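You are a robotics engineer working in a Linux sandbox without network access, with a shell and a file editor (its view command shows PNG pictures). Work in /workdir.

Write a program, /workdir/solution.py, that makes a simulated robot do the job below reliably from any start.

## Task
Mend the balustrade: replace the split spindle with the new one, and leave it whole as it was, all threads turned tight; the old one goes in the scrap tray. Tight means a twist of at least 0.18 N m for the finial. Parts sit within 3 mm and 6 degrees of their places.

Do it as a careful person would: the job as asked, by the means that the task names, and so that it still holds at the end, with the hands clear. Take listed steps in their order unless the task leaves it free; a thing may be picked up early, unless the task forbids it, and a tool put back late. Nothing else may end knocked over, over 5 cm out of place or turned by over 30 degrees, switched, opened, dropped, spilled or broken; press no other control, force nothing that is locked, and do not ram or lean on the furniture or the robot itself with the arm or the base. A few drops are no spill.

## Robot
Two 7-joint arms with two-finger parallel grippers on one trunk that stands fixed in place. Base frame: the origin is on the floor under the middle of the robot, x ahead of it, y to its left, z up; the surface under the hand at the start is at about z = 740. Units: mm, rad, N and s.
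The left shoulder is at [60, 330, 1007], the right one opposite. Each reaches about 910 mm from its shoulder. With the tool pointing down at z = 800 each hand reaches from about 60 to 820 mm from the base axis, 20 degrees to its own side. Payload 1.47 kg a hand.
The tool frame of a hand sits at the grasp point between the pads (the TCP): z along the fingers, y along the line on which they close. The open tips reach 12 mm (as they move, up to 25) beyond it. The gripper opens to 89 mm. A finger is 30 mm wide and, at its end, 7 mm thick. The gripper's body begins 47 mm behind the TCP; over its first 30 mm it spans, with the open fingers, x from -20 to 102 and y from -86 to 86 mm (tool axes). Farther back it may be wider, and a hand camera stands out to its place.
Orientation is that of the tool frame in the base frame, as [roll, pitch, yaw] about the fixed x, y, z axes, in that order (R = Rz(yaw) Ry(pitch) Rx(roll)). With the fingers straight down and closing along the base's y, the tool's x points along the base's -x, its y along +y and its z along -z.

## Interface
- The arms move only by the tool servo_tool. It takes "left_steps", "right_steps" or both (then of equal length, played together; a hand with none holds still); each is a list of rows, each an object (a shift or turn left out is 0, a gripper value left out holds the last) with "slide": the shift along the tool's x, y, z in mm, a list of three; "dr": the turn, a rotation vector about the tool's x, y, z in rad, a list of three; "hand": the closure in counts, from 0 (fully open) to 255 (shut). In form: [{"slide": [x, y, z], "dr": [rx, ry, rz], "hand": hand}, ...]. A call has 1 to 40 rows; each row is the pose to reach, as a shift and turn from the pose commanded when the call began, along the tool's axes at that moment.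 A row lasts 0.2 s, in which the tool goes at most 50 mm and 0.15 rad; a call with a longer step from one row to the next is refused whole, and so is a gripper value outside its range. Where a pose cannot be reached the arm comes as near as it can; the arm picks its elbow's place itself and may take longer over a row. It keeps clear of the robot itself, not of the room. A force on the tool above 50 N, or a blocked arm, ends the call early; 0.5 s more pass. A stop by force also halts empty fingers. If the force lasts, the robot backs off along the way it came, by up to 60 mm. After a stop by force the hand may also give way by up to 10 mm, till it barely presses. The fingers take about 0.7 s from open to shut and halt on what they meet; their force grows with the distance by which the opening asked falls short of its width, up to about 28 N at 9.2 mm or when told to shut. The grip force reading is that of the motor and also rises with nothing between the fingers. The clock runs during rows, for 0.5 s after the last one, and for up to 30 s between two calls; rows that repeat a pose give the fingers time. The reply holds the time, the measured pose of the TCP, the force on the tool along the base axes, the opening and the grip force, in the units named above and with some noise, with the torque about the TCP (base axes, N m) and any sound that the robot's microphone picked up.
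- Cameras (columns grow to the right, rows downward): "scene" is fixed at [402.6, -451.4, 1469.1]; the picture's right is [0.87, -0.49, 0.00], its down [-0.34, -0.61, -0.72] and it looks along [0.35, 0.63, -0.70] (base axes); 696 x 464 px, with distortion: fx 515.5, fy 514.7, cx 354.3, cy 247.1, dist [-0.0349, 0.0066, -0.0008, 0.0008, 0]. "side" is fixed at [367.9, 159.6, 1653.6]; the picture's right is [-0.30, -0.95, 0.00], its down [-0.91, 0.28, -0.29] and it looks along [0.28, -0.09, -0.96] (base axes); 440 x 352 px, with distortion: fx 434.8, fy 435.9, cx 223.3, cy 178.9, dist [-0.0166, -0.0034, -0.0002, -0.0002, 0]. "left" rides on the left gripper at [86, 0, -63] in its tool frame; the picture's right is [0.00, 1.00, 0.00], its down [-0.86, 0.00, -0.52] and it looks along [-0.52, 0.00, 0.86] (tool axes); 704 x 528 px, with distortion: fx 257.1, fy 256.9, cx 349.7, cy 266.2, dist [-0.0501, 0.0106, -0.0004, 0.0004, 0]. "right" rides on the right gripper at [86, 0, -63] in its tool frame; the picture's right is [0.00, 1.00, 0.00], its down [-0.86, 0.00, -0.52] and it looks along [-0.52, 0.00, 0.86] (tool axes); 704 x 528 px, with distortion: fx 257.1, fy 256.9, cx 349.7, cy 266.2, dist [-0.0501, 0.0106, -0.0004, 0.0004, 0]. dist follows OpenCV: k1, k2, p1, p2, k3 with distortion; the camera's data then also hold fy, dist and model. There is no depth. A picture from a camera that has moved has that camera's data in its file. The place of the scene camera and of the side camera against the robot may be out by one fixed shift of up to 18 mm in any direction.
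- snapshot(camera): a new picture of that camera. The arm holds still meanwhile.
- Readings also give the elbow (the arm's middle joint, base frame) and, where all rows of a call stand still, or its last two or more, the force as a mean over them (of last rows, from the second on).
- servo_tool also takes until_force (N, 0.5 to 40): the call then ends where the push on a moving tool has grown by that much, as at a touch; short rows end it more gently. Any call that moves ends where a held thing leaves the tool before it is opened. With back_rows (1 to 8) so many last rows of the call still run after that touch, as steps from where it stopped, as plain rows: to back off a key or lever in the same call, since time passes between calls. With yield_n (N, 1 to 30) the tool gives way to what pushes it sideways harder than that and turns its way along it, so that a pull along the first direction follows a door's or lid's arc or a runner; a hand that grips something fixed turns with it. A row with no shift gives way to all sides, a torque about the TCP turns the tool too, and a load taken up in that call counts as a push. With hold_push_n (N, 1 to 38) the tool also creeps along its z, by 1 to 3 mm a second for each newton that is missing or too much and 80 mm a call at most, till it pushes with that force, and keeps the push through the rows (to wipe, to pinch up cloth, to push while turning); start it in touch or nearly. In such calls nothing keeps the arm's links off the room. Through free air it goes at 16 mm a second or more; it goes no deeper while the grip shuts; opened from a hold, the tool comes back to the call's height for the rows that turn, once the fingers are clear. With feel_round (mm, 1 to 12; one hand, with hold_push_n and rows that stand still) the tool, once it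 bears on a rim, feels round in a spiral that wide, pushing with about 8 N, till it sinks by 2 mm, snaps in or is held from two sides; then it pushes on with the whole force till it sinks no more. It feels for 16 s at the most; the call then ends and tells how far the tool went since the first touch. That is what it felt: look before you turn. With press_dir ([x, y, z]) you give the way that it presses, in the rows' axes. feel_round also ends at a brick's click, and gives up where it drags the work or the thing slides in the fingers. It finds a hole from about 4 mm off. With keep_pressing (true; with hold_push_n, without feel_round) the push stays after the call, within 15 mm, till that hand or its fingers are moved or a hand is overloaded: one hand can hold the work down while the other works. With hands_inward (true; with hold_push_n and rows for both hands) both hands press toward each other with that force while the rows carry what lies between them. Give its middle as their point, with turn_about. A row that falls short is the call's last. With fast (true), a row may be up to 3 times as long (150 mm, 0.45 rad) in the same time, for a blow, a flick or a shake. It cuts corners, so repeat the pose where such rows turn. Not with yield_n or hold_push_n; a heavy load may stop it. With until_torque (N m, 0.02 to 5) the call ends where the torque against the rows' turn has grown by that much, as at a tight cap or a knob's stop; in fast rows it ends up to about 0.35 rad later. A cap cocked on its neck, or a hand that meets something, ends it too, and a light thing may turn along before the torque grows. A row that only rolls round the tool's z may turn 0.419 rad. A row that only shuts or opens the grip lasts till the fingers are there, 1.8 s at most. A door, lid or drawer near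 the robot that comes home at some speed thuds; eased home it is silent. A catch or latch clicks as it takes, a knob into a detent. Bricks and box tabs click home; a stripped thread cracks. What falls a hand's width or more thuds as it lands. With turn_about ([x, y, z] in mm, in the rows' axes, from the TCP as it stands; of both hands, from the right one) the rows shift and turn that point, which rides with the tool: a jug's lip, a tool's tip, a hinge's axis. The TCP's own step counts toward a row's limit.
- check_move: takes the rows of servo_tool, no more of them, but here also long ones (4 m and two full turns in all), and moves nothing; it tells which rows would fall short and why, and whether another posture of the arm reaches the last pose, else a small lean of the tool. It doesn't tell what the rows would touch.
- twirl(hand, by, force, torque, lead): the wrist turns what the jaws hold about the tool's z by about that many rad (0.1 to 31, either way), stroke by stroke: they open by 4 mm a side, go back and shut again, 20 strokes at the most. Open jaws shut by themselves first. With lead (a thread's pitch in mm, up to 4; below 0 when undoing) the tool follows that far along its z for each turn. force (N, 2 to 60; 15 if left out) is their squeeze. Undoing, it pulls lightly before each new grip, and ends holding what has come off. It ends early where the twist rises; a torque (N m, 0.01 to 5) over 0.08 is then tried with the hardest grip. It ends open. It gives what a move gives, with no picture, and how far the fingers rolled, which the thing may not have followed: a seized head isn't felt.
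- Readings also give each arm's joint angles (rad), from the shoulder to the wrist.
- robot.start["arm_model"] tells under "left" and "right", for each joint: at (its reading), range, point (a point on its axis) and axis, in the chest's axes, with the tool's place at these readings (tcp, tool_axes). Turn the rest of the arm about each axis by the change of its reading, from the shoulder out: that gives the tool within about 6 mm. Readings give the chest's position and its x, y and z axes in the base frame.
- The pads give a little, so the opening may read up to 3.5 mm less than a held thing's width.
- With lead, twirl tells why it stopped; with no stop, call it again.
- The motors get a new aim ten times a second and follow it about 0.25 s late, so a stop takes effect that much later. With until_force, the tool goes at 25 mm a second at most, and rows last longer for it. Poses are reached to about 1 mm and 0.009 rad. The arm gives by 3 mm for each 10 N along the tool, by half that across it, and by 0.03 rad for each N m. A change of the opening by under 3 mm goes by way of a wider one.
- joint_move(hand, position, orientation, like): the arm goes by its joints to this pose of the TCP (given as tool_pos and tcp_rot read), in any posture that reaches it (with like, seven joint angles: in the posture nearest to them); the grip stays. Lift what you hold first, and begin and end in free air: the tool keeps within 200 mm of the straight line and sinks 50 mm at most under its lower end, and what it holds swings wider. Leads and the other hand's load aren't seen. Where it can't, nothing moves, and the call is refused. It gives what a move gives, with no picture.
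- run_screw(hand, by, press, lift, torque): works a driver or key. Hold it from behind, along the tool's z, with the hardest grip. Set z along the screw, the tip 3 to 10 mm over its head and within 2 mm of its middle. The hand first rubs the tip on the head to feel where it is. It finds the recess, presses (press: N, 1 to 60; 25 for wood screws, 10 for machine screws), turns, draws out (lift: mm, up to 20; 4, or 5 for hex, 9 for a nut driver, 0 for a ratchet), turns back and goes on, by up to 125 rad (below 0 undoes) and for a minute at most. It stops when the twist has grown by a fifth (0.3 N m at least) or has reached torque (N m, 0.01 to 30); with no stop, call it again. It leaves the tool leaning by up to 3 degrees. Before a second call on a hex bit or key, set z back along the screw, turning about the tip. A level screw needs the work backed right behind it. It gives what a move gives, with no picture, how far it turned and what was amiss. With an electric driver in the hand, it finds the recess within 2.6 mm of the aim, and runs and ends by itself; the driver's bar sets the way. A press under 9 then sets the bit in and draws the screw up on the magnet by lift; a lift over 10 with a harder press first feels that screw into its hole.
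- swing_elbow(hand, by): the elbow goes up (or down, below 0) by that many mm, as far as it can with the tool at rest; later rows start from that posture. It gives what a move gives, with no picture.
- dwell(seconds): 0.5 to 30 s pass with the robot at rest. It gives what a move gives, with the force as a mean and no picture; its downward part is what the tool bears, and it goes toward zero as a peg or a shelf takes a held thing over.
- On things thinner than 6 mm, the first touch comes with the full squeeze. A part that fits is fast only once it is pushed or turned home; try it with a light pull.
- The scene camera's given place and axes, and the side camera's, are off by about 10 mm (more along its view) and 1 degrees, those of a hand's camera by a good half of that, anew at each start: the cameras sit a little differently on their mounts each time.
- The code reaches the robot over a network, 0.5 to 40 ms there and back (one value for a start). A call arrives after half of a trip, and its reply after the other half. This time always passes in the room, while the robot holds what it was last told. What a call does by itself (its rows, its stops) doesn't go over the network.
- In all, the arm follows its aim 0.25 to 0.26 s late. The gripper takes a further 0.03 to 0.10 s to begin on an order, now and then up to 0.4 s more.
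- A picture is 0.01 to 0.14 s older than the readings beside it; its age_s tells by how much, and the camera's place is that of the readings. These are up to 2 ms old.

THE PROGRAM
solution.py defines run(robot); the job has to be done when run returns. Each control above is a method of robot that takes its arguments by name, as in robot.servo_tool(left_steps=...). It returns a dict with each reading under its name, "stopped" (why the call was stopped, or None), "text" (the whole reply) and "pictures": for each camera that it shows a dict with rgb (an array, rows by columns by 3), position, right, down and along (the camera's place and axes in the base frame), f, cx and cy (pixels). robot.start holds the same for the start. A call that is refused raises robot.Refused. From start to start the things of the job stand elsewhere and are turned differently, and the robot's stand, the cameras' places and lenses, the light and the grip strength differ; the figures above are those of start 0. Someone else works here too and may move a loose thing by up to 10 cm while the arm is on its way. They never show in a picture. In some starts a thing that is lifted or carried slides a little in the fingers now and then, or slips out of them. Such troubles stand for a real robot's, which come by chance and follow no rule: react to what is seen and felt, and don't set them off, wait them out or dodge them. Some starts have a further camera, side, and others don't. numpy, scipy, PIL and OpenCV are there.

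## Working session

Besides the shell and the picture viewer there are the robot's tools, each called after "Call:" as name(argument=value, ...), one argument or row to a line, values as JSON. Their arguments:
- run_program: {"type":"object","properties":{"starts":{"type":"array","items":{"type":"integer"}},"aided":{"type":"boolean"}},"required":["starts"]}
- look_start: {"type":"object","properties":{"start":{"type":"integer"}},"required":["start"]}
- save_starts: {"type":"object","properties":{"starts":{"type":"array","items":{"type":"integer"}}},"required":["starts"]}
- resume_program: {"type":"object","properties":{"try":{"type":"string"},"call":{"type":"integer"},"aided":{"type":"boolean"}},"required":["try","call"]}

Start 0 reads:
time: 0.0
left_tool_pos: [389.4, 250.4, 1109.3]
left_tcp_rot: [3.141, 0.0, -3.142]
left_force: [0.1, 0.1, -0.7]
left_ft_torque: [0.0, -0.03, 0.0]
left_gripper_width: 88.8
left_grasp_force: 0.0
left_joint angles: [0.754, -0.503, -0.374, 2.066, -0.176, 1.55, -2.716]
left_elbow: [-0.4, 408.4, 1283.5]
right_tool_pos: [380.8, -91.5, 1077.1]
right_tcp_rot: [3.142, 0.0, 3.141]
right_force: [0.5, 0.8, 0.6]
right_ft_torque: [0.03, 0.02, -0.01]
right_gripper_width: 88.6
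right_grasp_force: 0.0
right_joint angles: [0.829, -0.272, -0.162, 2.004, -0.044, 1.407, -2.463]
right_elbow: [47.0, -357.7, 1302.6]
chest position: [0.1, -0.1, 1006.9]
chest axes: [[1.0, 0.0004, 0.0], [-0.0004, 1.0, 0.0], [0.0, 0.0, 1.0]]
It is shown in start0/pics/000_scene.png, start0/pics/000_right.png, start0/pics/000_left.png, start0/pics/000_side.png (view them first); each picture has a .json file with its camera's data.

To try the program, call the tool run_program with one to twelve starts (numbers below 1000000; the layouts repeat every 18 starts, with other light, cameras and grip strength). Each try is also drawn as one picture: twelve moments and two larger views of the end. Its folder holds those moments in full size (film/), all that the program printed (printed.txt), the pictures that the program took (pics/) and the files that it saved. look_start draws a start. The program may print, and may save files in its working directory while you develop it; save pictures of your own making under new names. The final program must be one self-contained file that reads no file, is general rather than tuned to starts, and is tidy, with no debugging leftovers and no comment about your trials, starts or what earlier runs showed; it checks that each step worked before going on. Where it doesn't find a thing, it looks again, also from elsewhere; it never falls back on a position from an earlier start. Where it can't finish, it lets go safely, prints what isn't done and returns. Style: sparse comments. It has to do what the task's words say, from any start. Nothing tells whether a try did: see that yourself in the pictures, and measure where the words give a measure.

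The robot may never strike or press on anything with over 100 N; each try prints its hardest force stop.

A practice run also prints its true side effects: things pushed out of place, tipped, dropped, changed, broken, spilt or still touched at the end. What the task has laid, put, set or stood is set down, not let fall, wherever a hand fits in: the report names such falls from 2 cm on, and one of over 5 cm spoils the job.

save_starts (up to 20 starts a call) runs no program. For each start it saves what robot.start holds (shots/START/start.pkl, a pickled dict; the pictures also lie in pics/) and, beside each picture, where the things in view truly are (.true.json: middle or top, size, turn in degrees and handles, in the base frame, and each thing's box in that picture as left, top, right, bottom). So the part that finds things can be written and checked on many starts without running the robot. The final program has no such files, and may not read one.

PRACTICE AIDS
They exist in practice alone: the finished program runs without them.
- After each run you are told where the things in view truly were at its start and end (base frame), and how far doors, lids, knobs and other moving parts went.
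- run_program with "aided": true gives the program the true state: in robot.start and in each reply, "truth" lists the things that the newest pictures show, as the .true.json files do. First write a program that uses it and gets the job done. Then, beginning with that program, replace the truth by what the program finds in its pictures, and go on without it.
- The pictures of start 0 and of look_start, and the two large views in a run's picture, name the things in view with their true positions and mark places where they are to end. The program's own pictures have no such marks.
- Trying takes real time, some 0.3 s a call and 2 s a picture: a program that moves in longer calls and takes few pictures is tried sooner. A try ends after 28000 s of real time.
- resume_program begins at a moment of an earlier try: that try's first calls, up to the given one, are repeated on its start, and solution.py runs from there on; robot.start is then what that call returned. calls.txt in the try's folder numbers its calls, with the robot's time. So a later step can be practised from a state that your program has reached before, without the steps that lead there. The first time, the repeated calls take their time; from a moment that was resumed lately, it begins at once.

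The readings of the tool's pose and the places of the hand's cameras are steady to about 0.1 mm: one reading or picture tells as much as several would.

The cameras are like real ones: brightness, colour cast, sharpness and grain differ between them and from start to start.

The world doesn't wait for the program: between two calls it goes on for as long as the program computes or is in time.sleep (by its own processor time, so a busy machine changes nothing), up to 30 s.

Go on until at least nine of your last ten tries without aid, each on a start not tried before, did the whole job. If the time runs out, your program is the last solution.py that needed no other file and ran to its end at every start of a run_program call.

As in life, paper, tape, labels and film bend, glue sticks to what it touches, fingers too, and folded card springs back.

```bash
cd /workdir; ls -laR . | head -50; cat start0/pics/*.json; nproc; free -g
```

```text
.:
total 16
drwxr-xr-x  4 agent agent 4096 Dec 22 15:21 .
drwxr-xr-x 22 root  root  4096 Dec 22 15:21 ..
drwxr-xr-x  2 agent agent 4096 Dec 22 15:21 pics
drwxr-xr-x  3 agent agent 4096 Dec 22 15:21 start0

./pics:
total 8
drwxr-xr-x 2 agent agent 4096 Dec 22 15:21 .
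drwxr-xr-x 4 agent agent 4096 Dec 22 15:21 ..

./start0:
total 12
drwxr-xr-x 3 agent agent 4096 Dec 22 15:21 .
drwxr-xr-x 4 agent agent 4096 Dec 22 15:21 ..
drwxr-xr-x 2 agent agent 4096 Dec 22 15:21 pics

./start0/pics:
total 1356
drwxr-xr-x 2 agent agent   4096 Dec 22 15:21 .
drwxr-xr-x 3 agent agent   4096 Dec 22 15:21 ..
-rw-r--r-- 1 agent agent    270 Jan  1  1970 000_left.json
-rw-r--r-- 1 agent agent 396378 Jan  1  1970 000_left.png
-rw-r--r-- 1 agent agent    272 Jan  1  1970 000_right.json
-rw-r--r-- 1 agent agent 395452 Jan  1  1970 000_right.png
-rw-r--r-- 1 agent agent    274 Jan  1  1970 000_scene.json
-rw-r--r-- 1 agent agent 367813 Jan  1  1970 000_scene.png
-rw-r--r-- 1 agent agent    277 Jan  1  1970 000_side.json
-rw-r--r-- 1 agent agent 198711 Jan  1  1970 000_side.png
{"position": [303.3, 251.0, 1172.3], "right": [-0.0013, 1.0, 0.0004], "down": [0.8558, 0.001, 0.5172], "along": [0.5172, 0.001, -0.8558], "f": 257.1, "cx": 349.7, "cy": 266.2, "fy": 256.9, "dist": [-0.0501, 0.0106, -0.0004, 0.0004, 0], "model": "radial", "age_s": 0.026}{"position": [295.3, -91.5, 1140.8], "right": [-0.0014, 1.0, 0.0001], "down": [0.8555, 0.0011, 0.5177], "along": [0.5177, 0.0008, -0.8555], "f": 257.1, "cx": 349.7, "cy": 266.2, "fy": 256.9, "dist": [-0.0501, 0.0106, -0.0004, 0.0004, 0], "model": "radial", "age_s": 0.041}{"position": [402.6, -451.4, 1469.1], "right": [0.8726, -0.4883, 0.0], "down": [-0.3405, -0.6085, -0.7167], "along": [0.35, 0.6255, -0.6973], "f": 515.5, "cx": 354.3, "cy": 247.1, "fy": 514.7, "dist": [-0.0349, 0.0066, -0.0008, 0.0008, 0], "model": "radial", "age_s": 0.038}{"position": [367.9, 159.6, 1653.6], "right": [-0.297, -0.9549, 0.0], "down": [-0.9144, 0.2844, -0.2882], "along": [0.2752, -0.0856, -0.9576], "f": 434.8, "cx": 223.3, "cy": 178.9, "fy":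 435.9, "dist": [-0.0166, -0.0034, -0.0002, -0.0002, 0], "model": "radial", "age_s": 0.032}2
               total        used        free      shared  buff/cache   available
Mem:               3           0           3           0           0           3
Swap:              0           0           0
```

View /workdir/start0/pics/000_scene.png

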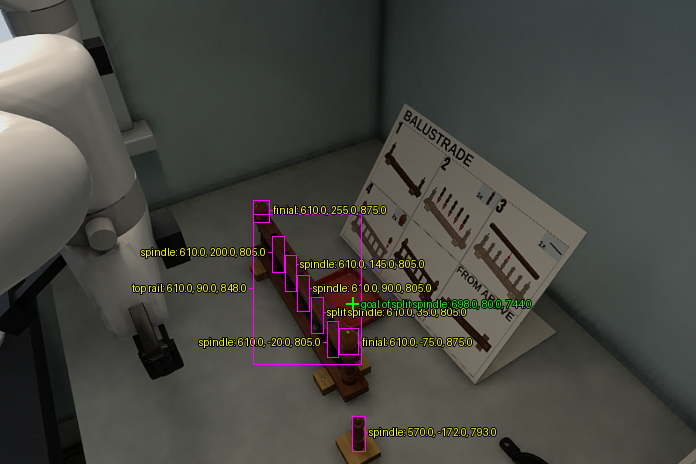

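View /workdir/start0/pics/000_right.png

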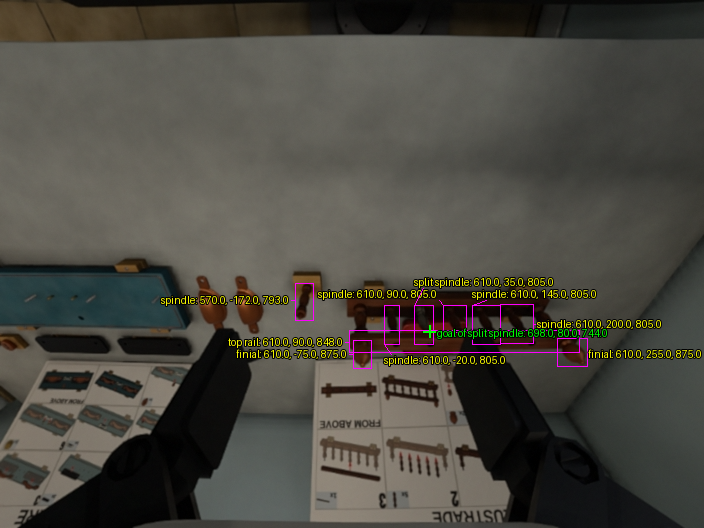

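View /workdir/start0/pics/000_left.png

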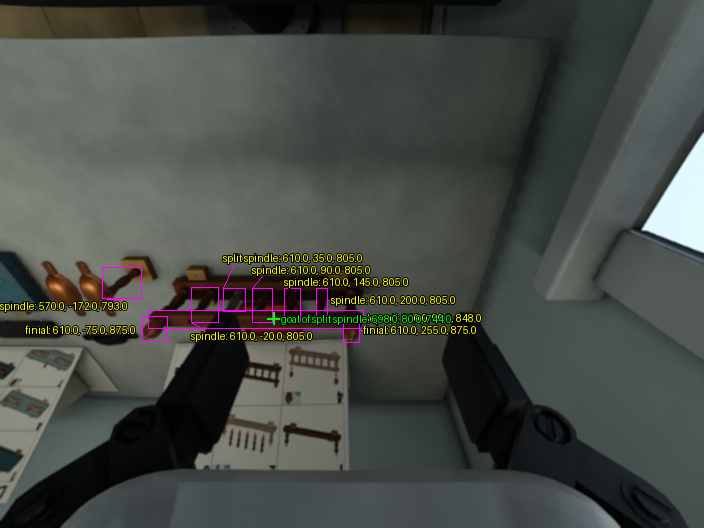

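View /workdir/start0/pics/000_side.png

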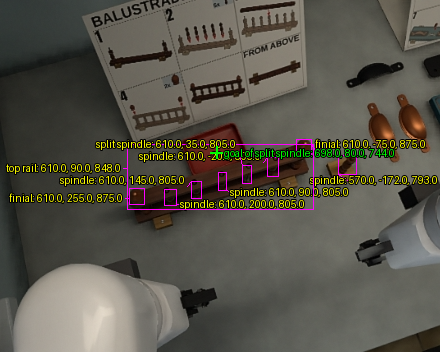

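Call:
save_starts(
  starts=[0,1,2,3,4,5,6,7,8,9,10,11,12,13,14,15,16,17],
)

```text
shots/0: start.pkl, pics/000_scene.true.json, pics/000_right.true.json, pics/000_left.true.json, pics/000_side.true.json
shots/1: start.pkl, pics/000_scene.true.json, pics/000_right.true.json, pics/000_left.true.json, pics/000_side.true.json
shots/2: start.pkl, pics/000_scene.true.json, pics/000_right.true.json, pics/000_left.true.json, pics/000_side.true.json
shots/3: start.pkl, pics/000_scene.true.json, pics/000_right.true.json, pics/000_left.true.json, pics/000_side.true.json
shots/4: start.pkl, pics/000_scene.true.json, pics/000_right.true.json, pics/000_left.true.json, pics/000_side.true.json
shots/5: start.pkl, pics/000_scene.true.json, pics/000_right.true.json, pics/000_left.true.json, pics/000_side.true.json
shots/6: start.pkl, pics/000_scene.true.json, pics/000_right.true.json, pics/000_left.true.json, pics/000_side.true.json
shots/7: start.pkl, pics/000_scene.true.json, pics/000_right.true.json, pics/000_left.true.json, pics/000_side.true.json
shots/8: start.pkl, pics/000_scene.true.json, pics/000_right.true.json, pics/000_left.true.json, pics/000_side.true.json
shots/9: start.pkl, pics/000_scene.true.json, pics/000_right.true.json, pics/000_left.true.json, pics/000_side.true.json
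shots/10: start.pkl, pics/000_scene.true.json, pics/000_right.true.json, pics/000_left.true.json, pics/000_side.true.json
shots/11: start.pkl, pics/000_scene.true.json, pics/000_right.true.json, pics/000_left.true.json, pics/000_side.true.json
shots/12: start.pkl, pics/000_scene.true.json, pics/000_right.true.json, pics/000_left.true.json, pics/000_side.true.json
shots/13: start.pkl, pics/000_scene.true.json, pics/000_right.true.json, pics/000_left.true.json, pics/000_side.true.json
shots/14: start.pkl, pics/000_scene.true.json, pics/000_right.true.json, pics/000_left.true.json, pics/000_side.true.json
shots/15: start.pkl, pics/000_scene.true.json, pics/000_right.true.json, pics/000_left.true.json, pics/000_side.true.json
shots/16: start.pkl, pics/000_scene.true.json, pics/000_right.true.json, pics/000_left.true.json, pics/000_side.true.json
shots/17: start.pkl, pics/000_scene.true.json, pics/000_right.true.json, pics/000_left.true.json, pics/000_side.true.json
```

```bash
cd /workdir; ls -R shots/0 shots/1; cat shots/0/pics/000_scene.true.json; echo; cat shots/0/pics/000_right.true.json; echo; python3 -c "
import pickle
d=pickle.load(open('shots/0/start.pkl','rb'))
for k,v in d.items():
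    if k!='pictures': print(k, v)
for k,v in d['pictures'].items():
    print(k, {a:(b if a!='rgb' else b.shape) for a,b in v.items()})
"; python3 -c "
import cv2, numpy, scipy, sys; print(cv2.__version__, numpy.__version__, scipy.__version__, sys.version)"; pip list 2>/dev/null
```

```text
shots/0:
pics
start.pkl

shots/0/pics:
000_left.json
000_left.png
000_left.true.json
000_right.json
000_right.png
000_right.true.json
000_scene.json
000_scene.png
000_scene.true.json
000_side.json
000_side.png
000_side.true.json

shots/1:
pics
start.pkl

shots/1/pics:
000_left.json
000_left.png
000_left.true.json
000_right.json
000_right.png
000_right.true.json
000_scene.json
000_scene.png
000_scene.true.json
000_side.json
000_side.png
000_side.true.json
{"time_s": 0.0, "things": [{"name": "spindle", "centre": [610.0, 200.0, 805.0], "size": [18.0, 18.0, 92.0], "yaw": -90.0, "tilt": 0, "foot_top_z": [759.0, 851.0], "box": [272, 236, 284, 272]}, {"name": "spindle", "centre": [610.0, 145.0, 805.0], "size": [18.0, 18.0, 92.0], "yaw": -90.0, "tilt": 0, "foot_top_z": [759.0, 851.0], "box": [285, 255, 296, 291]}, {"name": "spindle", "centre": [610.0, 90.0, 805.0], "size": [18.0, 18.0, 92.0], "yaw": -90.0, "tilt": 0, "foot_top_z": [759.0, 851.0], "box": [297, 275, 309, 311]}, {"name": "spindle", "centre": [570.0, -172.0, 793.0], "size": [18.0, 18.0, 92.0], "yaw": -90.0, "tilt": 0, "foot_top_z": [747.0, 839.0], "box": [352, 416, 365, 451]}, {"name": "spindle", "centre": [610.0, -20.0, 805.0], "size": [18.0, 18.0, 92.0], "yaw": -90.0, "tilt": 0, "foot_top_z": [759.0, 851.0], "box": [327, 321, 338, 357]}, {"name": "top rail", "centre": [610.0, 90.0, 848.0], "size": [370.0, 28.0, 13.0], "yaw": -90.0, "tilt": 0, "foot_top_z": [842.0, 855.0], "box": [253, 214, 361, 364]}, {"name": "finial", "centre":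 [610.0, 255.0, 875.0], "size": [27.0, 27.0, 41.0], "yaw": -90.0, "tilt": 0, "foot_top_z": [855.0, 896.0], "box": [253, 200, 269, 222]}, {"name": "finial", "centre": [610.0, -75.0, 875.0], "size": [27.0, 27.0, 41.0], "yaw": -90.0, "tilt": 0, "foot_top_z": [855.0, 896.0], "box": [339, 328, 358, 354]}, {"name": "split spindle", "centre": [610.0, 35.0, 805.0], "size": [18.0, 18.0, 92.0], "yaw": -90.0, "tilt": 0, "foot_top_z": [759.0, 851.0], "box": [311, 297, 323, 333]}, {"name": "scrap tray", "top": [698.0, 80.0, 744.0], "size": [84.0, 124.0], "yaw": 4.0}]}
{"time_s": 0.0, "things": [{"name": "spindle", "centre": [610.0, 200.0, 805.0], "size": [18.0, 18.0, 92.0], "yaw": -90.0, "tilt": 0, "foot_top_z": [759.0, 851.0], "box": [500, 304, 533, 343]}, {"name": "spindle", "centre": [610.0, 145.0, 805.0], "size": [18.0, 18.0, 92.0], "yaw": -90.0, "tilt": 0, "foot_top_z": [759.0, 851.0], "box": [472, 305, 500, 344]}, {"name": "spindle", "centre": [610.0, 90.0, 805.0], "size": [18.0, 18.0, 92.0], "yaw": -90.0, "tilt": 0, "foot_top_z": [759.0, 851.0], "box": [443, 305, 466, 332]}, {"name": "spindle", "centre": [570.0, -172.0, 793.0], "size": [18.0, 18.0, 92.0], "yaw": -90.0, "tilt": 0, "foot_top_z": [747.0, 839.0], "box": [295, 283, 313, 320]}, {"name": "spindle", "centre": [610.0, -20.0, 805.0], "size": [18.0, 18.0, 92.0], "yaw": -90.0, "tilt": 0, "foot_top_z": [759.0, 851.0], "box": [384, 305, 399, 344]}, {"name": "top rail", "centre": [610.0, 90.0, 848.0], "size": [370.0, 28.0, 13.0], "yaw": -90.0, "tilt": 0, "foot_top_z": [842.0, 855.0], "box": [349, 330, 579, 352]}, {"name": "finial", "centre": [610.0, 255.0, 875.0], "size": [27.0, 27.0, 41.0], "yaw": -90.0, "tilt": 0, "foot_top_z": [855.0, 896.0], "box": [557, 338, 587, 366]}, {"name": "finial", "centre": [610.0, -75.0, 875.0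], "size": [27.0, 27.0, 41.0], "yaw": -90.0, "tilt": 0, "foot_top_z": [855.0, 896.0], "box": [353, 340, 371, 368]}, {"name": "split spindle", "centre": [610.0, 35.0, 805.0], "size": [18.0, 18.0, 92.0], "yaw": -90.0, "tilt": 0, "foot_top_z": [759.0, 851.0], "box": [414, 305, 433, 344]}, {"name": "scrap tray", "top": [698.0, 80.0, 744.0], "size": [84.0, 124.0], "yaw": 4.0}]}
stopped None
text time: 0.0
left_tool_pos: [389.4, 250.4, 1109.3]
left_tcp_rot: [3.141, 0.0, -3.142]
left_force: [0.1, 0.1, -0.7]
left_ft_torque: [0.0, -0.03, 0.0]
left_gripper_width: 88.8
left_grasp_force: 0.0
left_joint angles: [0.754, -0.503, -0.374, 2.066, -0.176, 1.55, -2.716]
left_elbow: [-0.4, 408.4, 1283.5]
right_tool_pos: [380.8, -91.5, 1077.1]
right_tcp_rot: [3.142, 0.0, 3.141]
right_force: [0.5, 0.8, 0.6]
right_ft_torque: [0.03, 0.02, -0.01]
right_gripper_width: 88.6
right_grasp_force: 0.0
right_joint angles: [0.829, -0.272, -0.162, 2.004, -0.044, 1.407, -2.463]
right_elbow: [47.0, -357.7, 1302.6]
chest position: [0.1, -0.1, 1006.9]
chest axes: [[1.0, 0.0004, 0.0], [-0.0004, 1.0, 0.0], [0.0, 0.0, 1.0]]
time 0.0
left_tool_pos [389.4, 250.4, 1109.3]
left_tcp_rot [3.141, 0.0, -3.142]
left_force [0.1, 0.1, -0.7]
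left_ft_torque [0.0, -0.03, 0.0]
left_gripper_width 88.8
left_grasp_force 0.0
left_joint angles [0.754, -0.503, -0.374, 2.066, -0.176, 1.55, -2.716]
left_elbow [-0.4, 408.4, 1283.5]
right_tool_pos [380.8, -91.5, 1077.1]
right_tcp_rot [3.142, 0.0, 3.141]
right_force [0.5, 0.8, 0.6]
right_ft_torque [0.03, 0.02, -0.01]
right_gripper_width 88.6
right_grasp_force 0.0
right_joint angles [0.829, -0.272, -0.162, 2.004, -0.044, 1.407, -2.463]
right_elbow [47.0, -357.7, 1302.6]
chest position [0.1, -0.1, 1006.9]
chest axes [[1.0, 0.0004, 0.0], [-0.0004, 1.0, 0.0], [0.0, 0.0, 1.0]]
arm_model {'left': {'at': [0.75363, -0.503, -0.37437, 2.06577, -0.17698, 1.54985, -2.71521], 'range': [[-3.05433, 3.05433], [-2.02458, 2.05949], [-3.05433, 3.05433], [-0.05236, 3.15905], [-3.05433, 3.05433], [-1.65806, 3.10669], [-3.05433, 3.05433]], 'point': [[60.0, 330.0, 0.0], [60.0, 330.0, 0.0], [-43.0, 426.7, 256.7], [1.4, 411.4, 280.3], [320.3, 281.7, 349.2], [320.3, 281.7, 349.2], [389.5, 250.3, 252.2]], 'axis': [[0.0, 0.0, -1.0], [0.6843, 0.7292, 0.0], [0.3515, -0.3299, -0.8761], [0.4032, 0.898, -0.1763], [-0.9105, 0.413, 0.0213], [0.4131, 0.9107, -0.0003], [0.0004, 0.0001, 1.0]], 'slides': [False, False, False, False, False, False, False], 'tcp': [389.4, 250.2, 102.4], 'tool_axes': [[-1.0, -0.0005, 0.0004], [-0.0005, 1.0, -0.0001], [-0.0004, -0.0001, -1.0]]}, 'right': {'at': [0.82833, -0.27192, -0.16179, 2.00311, -0.04381, 1.40726, -2.46266], 'range': [[-3.05433, 3.05433], [-2.02458, 2.05949], [-3.05433, 3.05433], [-0.05236, 3.15905], [-3.05433, 3.05433], [-1.65806, 3.10669], [-3.05433, 3.05433]], 'point': [[60.0, -330.0, 0.0], [60.0, -330.0, 0.0], [6.8, -388.0, 282.2], [46.8, -356.9, 296.2], [321.6, -139.3, 316.8], [321.6, -139.3, 316.8], [380.7, -91.6, 219.8]], 'axis': [[0.0, 0.0, 1.0], [-0.7368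, 0.6762, 0.0], [-0.1816, -0.1979, 0.9633], [-0.6222, 0.7817, 0.0433], [0.7676, 0.6199, -0.1628], [-0.6283, 0.7779, 0.0], [0.0, 0.0001, -1.0]], 'slides': [False, False, False, False, False, False, False], 'tcp': [380.7, -91.5, 70.0], 'tool_axes': [[-1.0, -0.0005, 0.0], [-0.0005, 1.0, 0.0001], [0.0, 0.0001, -1.0]]}}
scene {'position': array([ 402.6, -451.4, 1469.1]), 'right': array([ 0.8726, -0.4883,  0.    ]), 'down': array([-0.3405, -0.6085, -0.7167]), 'along': array([ 0.35  ,  0.6255, -0.6973]), 'f': 515.5, 'cx': 354.3, 'cy': 247.1, 'fy': 514.7, 'dist': array([-0.0349,  0.0066, -0.0008,  0.0008,  0.    ]), 'model': 'radial', 'age_s': 0.038, 'rgb': (464, 696, 3)}
right {'position': array([ 295.3,  -91.5, 1140.8]), 'right': array([-1.4e-03,  1.0e+00,  1.0e-04]), 'down': array([0.8555, 0.0011, 0.5177]), 'along': array([ 5.177e-01,  8.000e-04, -8.555e-01]), 'f': 257.1, 'cx': 349.7, 'cy': 266.2, 'fy': 256.9, 'dist': array([-0.0501,  0.0106, -0.0004,  0.0004,  0.    ]), 'model': 'radial', 'age_s': 0.041, 'rgb': (528, 704, 3)}
left {'position': array([ 303.3,  251. , 1172.3]), 'right': array([-1.3e-03,  1.0e+00,  4.0e-04]), 'down': array([0.8558, 0.001 , 0.5172]), 'along': array([ 0.5172,  0.001 , -0.8558]), 'f': 257.1, 'cx': 349.7, 'cy': 266.2, 'fy': 256.9, 'dist': array([-0.0501,  0.0106, -0.0004,  0.0004,  0.    ]), 'model': 'radial', 'age_s': 0.026, 'rgb': (528, 704, 3)}
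side {'position': array([ 367.9,  159.6, 1653.6]), 'right': array([-0.297 , -0.9549,  0.    ]), 'down': array([-0.9144,  0.2844, -0.2882]), 'along': array([ 0.2752, -0.0856, -0.9576]), 'f': 434.8, 'cx': 223.3, 'cy': 178.9, 'fy': 435.9, 'dist': array([-0.0166, -0.0034, -0.0002, -0.0002,  0.    ]), 'model': 'radial', 'age_s': 0.032, 'rgb': (352, 440, 3)}
4.12.0 2.3.5 1.16.1 3.13.15 (main, Aug  5 2026, 12:25:43) [GCC 15.3.0]
```

```bash
cd /workdir; cat > /tmp/summ.py <<'E'
import json,glob,pickle,sys
import numpy as np
for s in range(18):
    th={}
    for f in glob.glob(f'shots/{s}/pics/*.true.json'):
        for t in json.load(open(f))['things']:
            th[(t['name'],tuple(t.get('centre',t.get('top'))))]=t
    d=pickle.load(open(f'shots/{s}/start.pkl','rb'))
    print('==',s,list(d['pictures']),d['left_tool_pos'],d['right_tool_pos'],d['chest position'], d['chest axes'][0], d['pictures']['scene']['position'], d['pictures']['left']['f'], d['pictures']['left']['rgb'].shape)
    for k in sorted(th):
        t=th[k]; print('   ',k,t['size'],t['yaw'],t.get('foot_top_z'))
E
python3 /tmp/summ.py
```

```text
== 0 ['scene', 'right', 'left', 'side'] [389.4, 250.4, 1109.3] [380.8, -91.5, 1077.1] [0.1, -0.1, 1006.9] [1.0, 0.0004, 0.0] [ 402.6 -451.4 1469.1] 257.1 (528, 704, 3)
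    ('finial', (610.0, -75.0, 875.0)) [27.0, 27.0, 41.0] -90.0 [855.0, 896.0]
    ('finial', (610.0, 255.0, 875.0)) [27.0, 27.0, 41.0] -90.0 [855.0, 896.0]
    ('scrap tray', (698.0, 80.0, 744.0)) [84.0, 124.0] 4.0 None
    ('spindle', (570.0, -172.0, 793.0)) [18.0, 18.0, 92.0] -90.0 [747.0, 839.0]
    ('spindle', (610.0, -20.0, 805.0)) [18.0, 18.0, 92.0] -90.0 [759.0, 851.0]
    ('spindle', (610.0, 90.0, 805.0)) [18.0, 18.0, 92.0] -90.0 [759.0, 851.0]
    ('spindle', (610.0, 145.0, 805.0)) [18.0, 18.0, 92.0] -90.0 [759.0, 851.0]
    ('spindle', (610.0, 200.0, 805.0)) [18.0, 18.0, 92.0] -90.0 [759.0, 851.0]
    ('split spindle', (610.0, 35.0, 805.0)) [18.0, 18.0, 92.0] -90.0 [759.0, 851.0]
    ('top rail', (610.0, 90.0, 848.0)) [370.0, 28.0, 13.0] -90.0 [842.0, 855.0]
== 1 ['scene', 'right', 'left', 'side'] [387.7, 252.6, 1095.7] [379.0, -99.2, 1070.9] [-0.1, 0.0, 1007.0] [1.0, 0.0, 0.0] [ 315.  -559.5 1458.4] 257.1 (528, 704, 3)
    ('finial', (660.0, -75.0, 875.0)) [27.0, 27.0, 41.0] -90.0 [855.0, 896.0]
    ('finial', (660.0, 255.0, 875.0)) [27.0, 27.0, 41.0] -90.0 [855.0, 896.0]
    ('scrap tray', (828.0, -165.0, 744.0)) [84.0, 124.0] -153.0 None
    ('spindle', (620.0, -172.0, 793.0)) [18.0, 18.0, 92.0] -90.0 [747.0, 839.0]
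    ('spindle', (660.0, -20.0, 805.0)) [18.0, 18.0, 92.0] -90.0 [759.0, 851.0]
    ('spindle', (660.0, 90.0, 805.0)) [18.0, 18.0, 92.0] -90.0 [759.0, 851.0]
    ('spindle', (660.0, 145.0, 805.0)) [18.0, 18.0, 92.0] -90.0 [759.0, 851.0]
    ('spindle', (660.0, 200.0, 805.0)) [18.0, 18.0, 92.0] -90.0 [759.0, 851.0]
    ('split spindle', (660.0, 35.0, 805.0)) [18.0, 18.0, 92.0] -90.0 [759.0, 851.0]
    ('top rail', (660.0, 90.0, 848.0)) [370.0, 28.0, 13.0] -90.0 [842.0, 855.0]
== 2 ['scene', 'right', 'left', 'side'] [355.1, 165.0, 1091.4] [381.7, -87.9, 1086.1] [0.0, -0.0, 1007.1] [1.0, 0.0004, 0.0] [ 379.9 -597.4 1410.4] 257.1 (528, 704, 3)
    ('finial', (610.0, -75.0, 875.0)) [27.0, 27.0, 41.0] -90.0 [855.0, 896.0]
    ('finial', (610.0, 255.0, 875.0)) [27.0, 27.0, 41.0] -90.0 [855.0, 896.0]
    ('scrap tray', (734.0, -170.0, 744.0)) [84.0, 124.0] 86.0 None
    ('spindle', (570.0, -172.0, 793.0)) [18.0, 18.0, 92.0] -90.0 [747.0, 839.0]
    ('spindle', (610.0, -20.0, 805.0)) [18.0, 18.0, 92.0] -90.0 [759.0, 851.0]
    ('spindle', (610.0, 90.0, 805.0)) [18.0, 18.0, 92.0] -90.0 [759.0, 851.0]
    ('spindle', (610.0, 145.0, 805.0)) [18.0, 18.0, 92.0] -90.0 [759.0, 851.0]
    ('spindle', (610.0, 200.0, 805.0)) [18.0, 18.0, 92.0] -90.0 [759.0, 851.0]
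    ('split spindle', (610.0, 35.0, 805.0)) [18.0, 18.0, 92.0] -90.0 [759.0, 851.0]
    ('top rail', (610.0, 90.0, 848.0)) [370.0, 28.0, 13.0] -90.0 [842.0, 855.0]
== 3 ['scene', 'right', 'left', 'side'] [481.6, 379.4, 1075.2] [389.6, -39.7, 1059.8] [-0.1, -0.1, 1007.2] [1.0, 0.0004, 0.0] [ 388.1 -371.3 1570.6] 257.1 (528, 704, 3)
    ('finial', (660.0, 25.0, 875.0)) [27.0, 27.0, 41.0] -90.0 [855.0, 896.0]
    ('finial', (660.0, 355.0, 875.0)) [27.0, 27.0, 41.0] -90.0 [855.0, 896.0]
    ('scrap tray', (790.0, -69.0, 744.0)) [84.0, 124.0] -30.0 None
    ('spindle', (620.0, -72.0, 793.0)) [18.0, 18.0, 92.0] -90.0 [747.0, 839.0]
    ('spindle', (660.0, 80.0, 805.0)) [18.0, 18.0, 92.0] -90.0 [759.0, 851.0]
    ('spindle', (660.0, 190.0, 805.0)) [18.0, 18.0, 92.0] -90.0 [759.0, 851.0]
    ('spindle', (660.0, 245.0, 805.0)) [18.0, 18.0, 92.0] -90.0 [759.0, 851.0]
    ('spindle', (660.0, 300.0, 805.0)) [18.0, 18.0, 92.0] -90.0 [759.0, 851.0]
    ('split spindle', (660.0, 135.0, 805.0)) [18.0, 18.0, 92.0] -90.0 [759.0, 851.0]
    ('top rail', (660.0, 190.0, 848.0)) [370.0, 28.0, 13.0] -90.0 [842.0, 855.0]
== 4 ['scene', 'right', 'left', 'side'] [338.7, 196.5, 1111.4] [439.7, -144.3, 1037.5] [0.1, 0.0, 1007.1] [1.0, 0.0, 0.0] [ 886.6  462.3 1590.9] 257.1 (528, 704, 3)
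    ('copper cup pull', (630.0, -315.0, 752.0)) [148.0, 40.0, 23.0] 0.0 [740.0, 763.0]
    ('copper cup pull', (630.0, -240.0, 752.0)) [148.0, 40.0, 23.0] 0.0 [740.0, 763.0]
    ('finial', (610.0, -25.0, 875.0)) [27.0, 27.0, 41.0] -90.0 [855.0, 896.0]
    ('finial', (610.0, 305.0, 875.0)) [27.0, 27.0, 41.0] -90.0 [855.0, 896.0]
    ('scrap tray', (733.0, -138.0, 744.0)) [84.0, 124.0] -91.0 None
    ('scrap tray', (733.0, -138.0, 751.0)) [90.0, 130.0, 22.0] -91.0 [740.0, 762.0]
    ('spindle', (570.0, -122.0, 793.0)) [18.0, 18.0, 92.0] -90.0 [747.0, 839.0]
    ('spindle', (610.0, 30.0, 805.0)) [18.0, 18.0, 92.0] -90.0 [759.0, 851.0]
    ('spindle', (610.0, 140.0, 805.0)) [18.0, 18.0, 92.0] -90.0 [759.0, 851.0]
    ('spindle', (610.0, 195.0, 805.0)) [18.0, 18.0, 92.0] -90.0 [759.0, 851.0]
    ('spindle', (610.0, 250.0, 805.0)) [18.0, 18.0, 92.0] -90.0 [759.0, 851.0]
    ('split spindle', (610.0, 85.0, 805.0)) [18.0, 18.0, 92.0] -90.0 [759.0, 851.0]
    ('top rail', (610.0, 140.0, 848.0)) [370.0, 28.0, 13.0] -90.0 [842.0, 855.0]
== 5 ['scene', 'right', 'left', 'side'] [415.5, 204.1, 1075.3] [380.8, -91.4, 1126.4] [0.1, -0.1, 1007.0] [1.0, 0.0004, 0.0] [ 184.1 -749.7 1696.5] 257.1 (528, 704, 3)
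    ('finial', (610.0, -75.0, 875.0)) [27.0, 27.0, 41.0] -90.0 [855.0, 896.0]
    ('finial', (610.0, 255.0, 875.0)) [27.0, 27.0, 41.0] -90.0 [855.0, 896.0]
    ('scrap tray', (676.0, -176.0, 744.0)) [84.0, 124.0] -89.0 None
    ('spindle', (570.0, -172.0, 793.0)) [18.0, 18.0, 92.0] -90.0 [747.0, 839.0]
    ('spindle', (610.0, -20.0, 805.0)) [18.0, 18.0, 92.0] -90.0 [759.0, 851.0]
    ('spindle', (610.0, 90.0, 805.0)) [18.0, 18.0, 92.0] -90.0 [759.0, 851.0]
    ('spindle', (610.0, 145.0, 805.0)) [18.0, 18.0, 92.0] -90.0 [759.0, 851.0]
    ('spindle', (610.0, 200.0, 805.0)) [18.0, 18.0, 92.0] -90.0 [759.0, 851.0]
    ('split spindle', (610.0, 35.0, 805.0)) [18.0, 18.0, 92.0] -90.0 [759.0, 851.0]
    ('top rail', (610.0, 90.0, 848.0)) [370.0, 28.0, 13.0] -90.0 [842.0, 855.0]
== 6 ['scene', 'right', 'left', 'side'] [462.8, 318.0, 1050.3] [469.8, -181.9, 1074.0] [0.2, -0.3, 1006.9] [1.0, 0.0004, 0.0] [ 830.9 -582.  1418.6] 257.1 (528, 704, 3)
    ('copper cup pull', (630.0, -365.0, 752.0)) [148.0, 40.0, 23.0] 0.0 [740.0, 763.0]
    ('copper cup pull', (630.0, -290.0, 752.0)) [148.0, 40.0, 23.0] 0.0 [740.0, 763.0]
    ('finial', (610.0, -75.0, 875.0)) [27.0, 27.0, 41.0] -90.0 [855.0, 896.0]
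    ('finial', (610.0, 255.0, 875.0)) [27.0, 27.0, 41.0] -90.0 [855.0, 896.0]
    ('leaflet', (802.0, 212.0, 873.0)) [420.0, 193.0, 265.0] -84.0 [740.0, 1005.0]
    ('scrap tray', (726.0, -173.0, 744.0)) [84.0, 124.0] -74.0 None
    ('scrap tray', (726.0, -173.0, 751.0)) [90.0, 130.0, 22.0] -74.0 [740.0, 762.0]
    ('spindle', (570.0, -172.0, 793.0)) [18.0, 18.0, 92.0] -90.0 [747.0, 839.0]
    ('spindle', (610.0, -20.0, 805.0)) [18.0, 18.0, 92.0] -90.0 [759.0, 851.0]
    ('spindle', (610.0, 90.0, 805.0)) [18.0, 18.0, 92.0] -90.0 [759.0, 851.0]
    ('spindle', (610.0, 145.0, 805.0)) [18.0, 18.0, 92.0] -90.0 [759.0, 851.0]
    ('spindle', (610.0, 200.0, 805.0)) [18.0, 18.0, 92.0] -90.0 [759.0, 851.0]
    ('split spindle', (610.0, 35.0, 805.0)) [18.0, 18.0, 92.0] -90.0 [759.0, 851.0]
    ('top rail', (610.0, 90.0, 848.0)) [370.0, 28.0, 13.0] -90.0 [842.0, 855.0]
== 7 ['scene', 'right', 'left', 'side'] [340.9, 192.8, 1113.0] [447.0, -119.9, 1055.5] [0.1, 0.1, 1006.9] [1.0, 0.0004, 0.0] [ 902.8 -500.6 1405.7] 257.1 (528, 704, 3)
    ('copper cup pull', (630.0, -365.0, 752.0)) [148.0, 40.0, 23.0] 0.0 [740.0, 763.0]
    ('copper cup pull', (630.0, -290.0, 752.0)) [148.0, 40.0, 23.0] 0.0 [740.0, 763.0]
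    ('finial', (610.0, -75.0, 875.0)) [27.0, 27.0, 41.0] -90.0 [855.0, 896.0]
    ('finial', (610.0, 255.0, 875.0)) [27.0, 27.0, 41.0] -90.0 [855.0, 896.0]
    ('scrap tray', (721.0, -73.0, 744.0)) [84.0, 124.0] -9.0 None
    ('scrap tray', (721.0, -73.0, 751.0)) [90.0, 130.0, 22.0] -9.0 [740.0, 762.0]
    ('spindle', (570.0, -172.0, 793.0)) [18.0, 18.0, 92.0] -90.0 [747.0, 839.0]
    ('spindle', (610.0, -20.0, 805.0)) [18.0, 18.0, 92.0] -90.0 [759.0, 851.0]
    ('spindle', (610.0, 90.0, 805.0)) [18.0, 18.0, 92.0] -90.0 [759.0, 851.0]
    ('spindle', (610.0, 145.0, 805.0)) [18.0, 18.0, 92.0] -90.0 [759.0, 851.0]
    ('spindle', (610.0, 200.0, 805.0)) [18.0, 18.0, 92.0] -90.0 [759.0, 851.0]
    ('split spindle', (610.0, 35.0, 805.0)) [18.0, 18.0, 92.0] -90.0 [759.0, 851.0]
    ('top rail', (610.0, 90.0, 848.0)) [370.0, 28.0, 13.0] -90.0 [842.0, 855.0]
== 8 ['scene', 'right', 'left', 'side'] [400.1, 232.1, 1041.3] [448.7, -113.4, 1040.5] [-0.2, -0.1, 1007.0] [1.0, 0.0, 0.0] [ 427.1 -392.7 1533.1] 257.1 (528, 704, 3)
    ('copper cup pull', (630.0, -365.0, 752.0)) [148.0, 40.0, 23.0] 0.0 [740.0, 763.0]
    ('copper cup pull', (630.0, -290.0, 752.0)) [148.0, 40.0, 23.0] 0.0 [740.0, 763.0]
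    ('finial', (610.0, -75.0, 875.0)) [27.0, 27.0, 41.0] -90.0 [855.0, 896.0]
    ('finial', (610.0, 255.0, 875.0)) [27.0, 27.0, 41.0] -90.0 [855.0, 896.0]
    ('scrap tray', (721.0, -22.0, 744.0)) [84.0, 124.0] -2.0 None
    ('scrap tray', (721.0, -22.0, 751.0)) [90.0, 130.0, 22.0] -2.0 [740.0, 762.0]
    ('spindle', (570.0, -172.0, 793.0)) [18.0, 18.0, 92.0] -90.0 [747.0, 839.0]
    ('spindle', (610.0, -20.0, 805.0)) [18.0, 18.0, 92.0] -90.0 [759.0, 851.0]
    ('spindle', (610.0, 90.0, 805.0)) [18.0, 18.0, 92.0] -90.0 [759.0, 851.0]
    ('spindle', (610.0, 145.0, 805.0)) [18.0, 18.0, 92.0] -90.0 [759.0, 851.0]
    ('spindle', (610.0, 200.0, 805.0)) [18.0, 18.0, 92.0] -90.0 [759.0, 851.0]
    ('split spindle', (610.0, 35.0, 805.0)) [18.0, 18.0, 92.0] -90.0 [759.0, 851.0]
    ('top rail', (610.0, 90.0, 848.0)) [370.0, 28.0, 13.0] -90.0 [842.0, 855.0]
== 9 ['scene', 'right', 'left', 'side'] [373.1, 273.6, 1078.0] [386.7, -61.1, 1115.7] [-0.1, -0.1, 1007.0] [1.0, 0.0004, 0.0] [ 236.3 -541.5 1393.4] 257.1 (528, 704, 3)
    ('finial', (610.0, -75.0, 875.0)) [27.0, 27.0, 41.0] -90.0 [855.0, 896.0]
    ('finial', (610.0, 255.0, 875.0)) [27.0, 27.0, 41.0] -90.0 [855.0, 896.0]
    ('scrap tray', (420.0, -14.0, 744.0)) [84.0, 124.0] 29.0 None
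    ('scrap tray', (420.0, -14.0, 751.0)) [90.0, 130.0, 22.0] 29.0 [740.0, 762.0]
    ('spindle', (570.0, -172.0, 793.0)) [18.0, 18.0, 92.0] -90.0 [747.0, 839.0]
    ('spindle', (610.0, -20.0, 805.0)) [18.0, 18.0, 92.0] -90.0 [759.0, 851.0]
    ('spindle', (610.0, 90.0, 805.0)) [18.0, 18.0, 92.0] -90.0 [759.0, 851.0]
    ('spindle', (610.0, 145.0, 805.0)) [18.0, 18.0, 92.0] -90.0 [759.0, 851.0]
    ('spindle', (610.0, 200.0, 805.0)) [18.0, 18.0, 92.0] -90.0 [759.0, 851.0]
    ('split spindle', (610.0, 35.0, 805.0)) [18.0, 18.0, 92.0] -90.0 [759.0, 851.0]
    ('top rail', (610.0, 90.0, 848.0)) [370.0, 28.0, 13.0] -90.0 [842.0, 855.0]
== 10 ['scene', 'right', 'left', 'side'] [394.0, 242.9, 1075.8] [384.2, -75.4, 1102.2] [0.1, 0.1, 1006.9] [1.0, 0.0, 0.0] [ 154.7 -719.5 1636.3] 257.1 (528, 704, 3)
    ('finial', (660.0, -25.0, 875.0)) [27.0, 27.0, 41.0] -90.0 [855.0, 896.0]
    ('finial', (660.0, 305.0, 875.0)) [27.0, 27.0, 41.0] -90.0 [855.0, 896.0]
    ('scrap tray', (749.0, -120.0, 744.0)) [84.0, 124.0] -86.0 None
    ('spindle', (620.0, -122.0, 793.0)) [18.0, 18.0, 92.0] -90.0 [747.0, 839.0]
    ('spindle', (660.0, 30.0, 805.0)) [18.0, 18.0, 92.0] -90.0 [759.0, 851.0]
    ('spindle', (660.0, 140.0, 805.0)) [18.0, 18.0, 92.0] -90.0 [759.0, 851.0]
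    ('spindle', (660.0, 195.0, 805.0)) [18.0, 18.0, 92.0] -90.0 [759.0, 851.0]
    ('spindle', (660.0, 250.0, 805.0)) [18.0, 18.0, 92.0] -90.0 [759.0, 851.0]
    ('split spindle', (660.0, 85.0, 805.0)) [18.0, 18.0, 92.0] -90.0 [759.0, 851.0]
    ('top rail', (660.0, 140.0, 848.0)) [370.0, 28.0, 13.0] -90.0 [842.0, 855.0]
== 11 ['scene', 'right', 'left', 'side'] [400.4, 231.8, 1042.5] [372.5, -119.9, 1109.2] [-0.0, -0.1, 1007.0] [1.0, 0.0004, 0.0] [  89.8 -767.4 1641.3] 257.1 (528, 704, 3)
    ('finial', (610.0, -75.0, 875.0)) [27.0, 27.0, 41.0] -90.0 [855.0, 896.0]
    ('finial', (610.0, 255.0, 875.0)) [27.0, 27.0, 41.0] -90.0 [855.0, 896.0]
    ('scrap tray', (479.0, 50.0, 744.0)) [84.0, 124.0] -135.0 None
    ('scrap tray', (479.0, 50.0, 751.0)) [90.0, 130.0, 22.0] -135.0 [740.0, 762.0]
    ('spindle', (570.0, -172.0, 793.0)) [18.0, 18.0, 92.0] -90.0 [747.0, 839.0]
    ('spindle', (610.0, -20.0, 805.0)) [18.0, 18.0, 92.0] -90.0 [759.0, 851.0]
    ('spindle', (610.0, 90.0, 805.0)) [18.0, 18.0, 92.0] -90.0 [759.0, 851.0]
    ('spindle', (610.0, 145.0, 805.0)) [18.0, 18.0, 92.0] -90.0 [759.0, 851.0]
    ('spindle', (610.0, 200.0, 805.0)) [18.0, 18.0, 92.0] -90.0 [759.0, 851.0]
    ('split spindle', (610.0, 35.0, 805.0)) [18.0, 18.0, 92.0] -90.0 [759.0, 851.0]
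    ('top rail', (610.0, 90.0, 848.0)) [370.0, 28.0, 13.0] -90.0 [842.0, 855.0]
== 12 ['scene', 'right', 'left', 'side'] [404.9, 224.7, 1053.3] [383.8, -76.6, 1099.3] [0.0, -0.0, 1006.9] [1.0, 0.0, 0.0] [ 242.5 -459.4 1408.5] 257.1 (528, 704, 3)
    ('finial', (610.0, -75.0, 875.0)) [27.0, 27.0, 41.0] -90.0 [855.0, 896.0]
    ('finial', (610.0, 255.0, 875.0)) [27.0, 27.0, 41.0] -90.0 [855.0, 896.0]
    ('scrap tray', (763.0, -86.0, 744.0)) [84.0, 124.0] -91.0 None
    ('spindle', (570.0, -172.0, 793.0)) [18.0, 18.0, 92.0] -90.0 [747.0, 839.0]
    ('spindle', (610.0, -20.0, 805.0)) [18.0, 18.0, 92.0] -90.0 [759.0, 851.0]
    ('spindle', (610.0, 90.0, 805.0)) [18.0, 18.0, 92.0] -90.0 [759.0, 851.0]
    ('spindle', (610.0, 145.0, 805.0)) [18.0, 18.0, 92.0] -90.0 [759.0, 851.0]
    ('spindle', (610.0, 200.0, 805.0)) [18.0, 18.0, 92.0] -90.0 [759.0, 851.0]
    ('split spindle', (610.0, 35.0, 805.0)) [18.0, 18.0, 92.0] -90.0 [759.0, 851.0]
    ('top rail', (610.0, 90.0, 848.0)) [370.0, 28.0, 13.0] -90.0 [842.0, 855.0]
== 13 ['scene', 'right', 'left', 'side'] [389.5, 250.0, 1112.6] [365.9, -139.4, 1098.7] [-0.1, 0.0, 1007.1] [1.0, 0.0004, 0.0] [-2.0000e-01  1.2400e+01  1.4825e+03] 257.1 (528, 704, 3)
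    ('finial', (610.0, -75.0, 875.0)) [27.0, 27.0, 41.0] -90.0 [855.0, 896.0]
    ('finial', (610.0, 255.0, 875.0)) [27.0, 27.0, 41.0] -90.0 [855.0, 896.0]
    ('scrap tray', (758.0, -107.0, 744.0)) [84.0, 124.0] -100.0 None
    ('spindle', (570.0, -172.0, 793.0)) [18.0, 18.0, 92.0] -90.0 [747.0, 839.0]
    ('spindle', (610.0, -20.0, 805.0)) [18.0, 18.0, 92.0] -90.0 [759.0, 851.0]
    ('spindle', (610.0, 90.0, 805.0)) [18.0, 18.0, 92.0] -90.0 [759.0, 851.0]
    ('spindle', (610.0, 145.0, 805.0)) [18.0, 18.0, 92.0] -90.0 [759.0, 851.0]
    ('spindle', (610.0, 200.0, 805.0)) [18.0, 18.0, 92.0] -90.0 [759.0, 851.0]
    ('split spindle', (610.0, 35.0, 805.0)) [18.0, 18.0, 92.0] -90.0 [759.0, 851.0]
    ('top rail', (610.0, 90.0, 848.0)) [370.0, 28.0, 13.0] -90.0 [842.0, 855.0]
== 14 ['scene', 'right', 'left', 'side'] [392.6, 245.2, 1082.4] [444.7, -127.5, 1042.7] [0.0, 0.1, 1006.9] [1.0, 0.0004, 0.0] [ -25.9 -235.6 1572.7] 257.1 (528, 704, 3)
    ('copper cup pull', (630.0, -365.0, 752.0)) [148.0, 40.0, 23.0] 0.0 [740.0, 763.0]
    ('copper cup pull', (630.0, -290.0, 752.0)) [148.0, 40.0, 23.0] 0.0 [740.0, 763.0]
    ('finial', (610.0, -75.0, 875.0)) [27.0, 27.0, 41.0] -90.0 [855.0, 896.0]
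    ('finial', (610.0, 255.0, 875.0)) [27.0, 27.0, 41.0] -90.0 [855.0, 896.0]
    ('scrap tray', (407.0, 58.0, 744.0)) [84.0, 124.0] 14.0 None
    ('scrap tray', (407.0, 58.0, 751.0)) [90.0, 130.0, 22.0] 14.0 [740.0, 762.0]
    ('spindle', (570.0, -172.0, 793.0)) [18.0, 18.0, 92.0] -90.0 [747.0, 839.0]
    ('spindle', (610.0, -20.0, 805.0)) [18.0, 18.0, 92.0] -90.0 [759.0, 851.0]
    ('spindle', (610.0, 90.0, 805.0)) [18.0, 18.0, 92.0] -90.0 [759.0, 851.0]
    ('spindle', (610.0, 145.0, 805.0)) [18.0, 18.0, 92.0] -90.0 [759.0, 851.0]
    ('spindle', (610.0, 200.0, 805.0)) [18.0, 18.0, 92.0] -90.0 [759.0, 851.0]
    ('split spindle', (610.0, 35.0, 805.0)) [18.0, 18.0, 92.0] -90.0 [759.0, 851.0]
    ('top rail', (610.0, 90.0, 848.0)) [370.0, 28.0, 13.0] -90.0 [842.0, 855.0]
== 15 ['scene', 'right', 'left', 'side'] [397.2, 238.0, 1089.4] [440.4, -141.7, 1053.7] [-0.1, -0.1, 1007.0] [1.0, 0.0, 0.0] [ 862.4 -532.3 1419.9] 257.1 (528, 704, 3)
    ('copper cup pull', (630.0, -365.0, 752.0)) [148.0, 40.0, 23.0] 0.0 [740.0, 763.0]
    ('copper cup pull', (630.0, -290.0, 752.0)) [148.0, 40.0, 23.0] 0.0 [740.0, 763.0]
    ('finial', (610.0, -75.0, 875.0)) [27.0, 27.0, 41.0] -90.0 [855.0, 896.0]
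    ('finial', (610.0, 255.0, 875.0)) [27.0, 27.0, 41.0] -90.0 [855.0, 896.0]
    ('scrap tray', (686.0, -148.0, 744.0)) [84.0, 124.0] -59.0 None
    ('scrap tray', (686.0, -148.0, 751.0)) [90.0, 130.0, 22.0] -59.0 [740.0, 762.0]
    ('spindle', (570.0, -172.0, 793.0)) [18.0, 18.0, 92.0] -90.0 [747.0, 839.0]
    ('spindle', (610.0, -20.0, 805.0)) [18.0, 18.0, 92.0] -90.0 [759.0, 851.0]
    ('spindle', (610.0, 90.0, 805.0)) [18.0, 18.0, 92.0] -90.0 [759.0, 851.0]
    ('spindle', (610.0, 145.0, 805.0)) [18.0, 18.0, 92.0] -90.0 [759.0, 851.0]
    ('spindle', (610.0, 200.0, 805.0)) [18.0, 18.0, 92.0] -90.0 [759.0, 851.0]
    ('split spindle', (610.0, 35.0, 805.0)) [18.0, 18.0, 92.0] -90.0 [759.0, 851.0]
    ('top rail', (610.0, 90.0, 848.0)) [370.0, 28.0, 13.0] -90.0 [842.0, 855.0]
== 16 ['scene', 'right', 'left', 'side'] [421.7, 190.9, 1083.9] [379.4, -97.0, 1097.7] [0.1, 0.2, 1007.1] [1.0, 0.0004, 0.0] [ 442.6 -602.6 1375.9] 257.1 (528, 704, 3)
    ('finial', (610.0, -75.0, 875.0)) [27.0, 27.0, 41.0] -90.0 [855.0, 896.0]
    ('finial', (610.0, 255.0, 875.0)) [27.0, 27.0, 41.0] -90.0 [855.0, 896.0]
    ('scrap tray', (677.0, -153.0, 744.0)) [84.0, 124.0] -75.0 None
    ('spindle', (570.0, -172.0, 793.0)) [18.0, 18.0, 92.0] -90.0 [747.0, 839.0]
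    ('spindle', (610.0, -20.0, 805.0)) [18.0, 18.0, 92.0] -90.0 [759.0, 851.0]
    ('spindle', (610.0, 90.0, 805.0)) [18.0, 18.0, 92.0] -90.0 [759.0, 851.0]
    ('spindle', (610.0, 145.0, 805.0)) [18.0, 18.0, 92.0] -90.0 [759.0, 851.0]
    ('spindle', (610.0, 200.0, 805.0)) [18.0, 18.0, 92.0] -90.0 [759.0, 851.0]
    ('split spindle', (610.0, 35.0, 805.0)) [18.0, 18.0, 92.0] -90.0 [759.0, 851.0]
    ('top rail', (610.0, 90.0, 848.0)) [370.0, 28.0, 13.0] -90.0 [842.0, 855.0]
== 17 ['scene', 'right', 'left', 'side'] [380.9, 311.2, 1128.8] [387.3, -56.5, 1113.9] [-0.1, 0.1, 1006.9] [1.0, 0.0004, 0.0] [  -3.9   18.5 1478.8] 257.1 (528, 704, 3)
    ('finial', (610.0, -25.0, 875.0)) [27.0, 27.0, 41.0] -90.0 [855.0, 896.0]
    ('finial', (610.0, 305.0, 875.0)) [27.0, 27.0, 41.0] -90.0 [855.0, 896.0]
    ('scrap tray', (801.0, -107.0, 744.0)) [84.0, 124.0] -77.0 None
    ('spindle', (570.0, -122.0, 793.0)) [18.0, 18.0, 92.0] -90.0 [747.0, 839.0]
    ('spindle', (610.0, 30.0, 805.0)) [18.0, 18.0, 92.0] -90.0 [759.0, 851.0]
    ('spindle', (610.0, 140.0, 805.0)) [18.0, 18.0, 92.0] -90.0 [759.0, 851.0]
    ('spindle', (610.0, 195.0, 805.0)) [18.0, 18.0, 92.0] -90.0 [759.0, 851.0]
    ('spindle', (610.0, 250.0, 805.0)) [18.0, 18.0, 92.0] -90.0 [759.0, 851.0]
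    ('split spindle', (610.0, 85.0, 805.0)) [18.0, 18.0, 92.0] -90.0 [759.0, 851.0]
    ('top rail', (610.0, 140.0, 848.0)) [370.0, 28.0, 13.0] -90.0 [842.0, 855.0]
```

```bash
cd /workdir; mkdir -p v; python3 -c "
import cv2,numpy as np
for cam in ['scene','right']:
  for part in range(2):
    ims=[cv2.resize(cv2.imread(f'shots/{s}/pics/000_{cam}.png'),(640,460)) for s in range(part*9,part*9+9)]
    cv2.imwrite(f'v/m_{cam}{part}.png',np.vstack([np.hstack(ims[i*3:i*3+3]) for i in range(3)]))
im=cv2.imread('shots/0/pics/000_scene.png')
cv2.imwrite('v/a.png',cv2.resize(im[80:464,220:620],None,fx=3,fy=3,interpolation=cv2.INTER_CUBIC))
"
```

```text
(no output)
```

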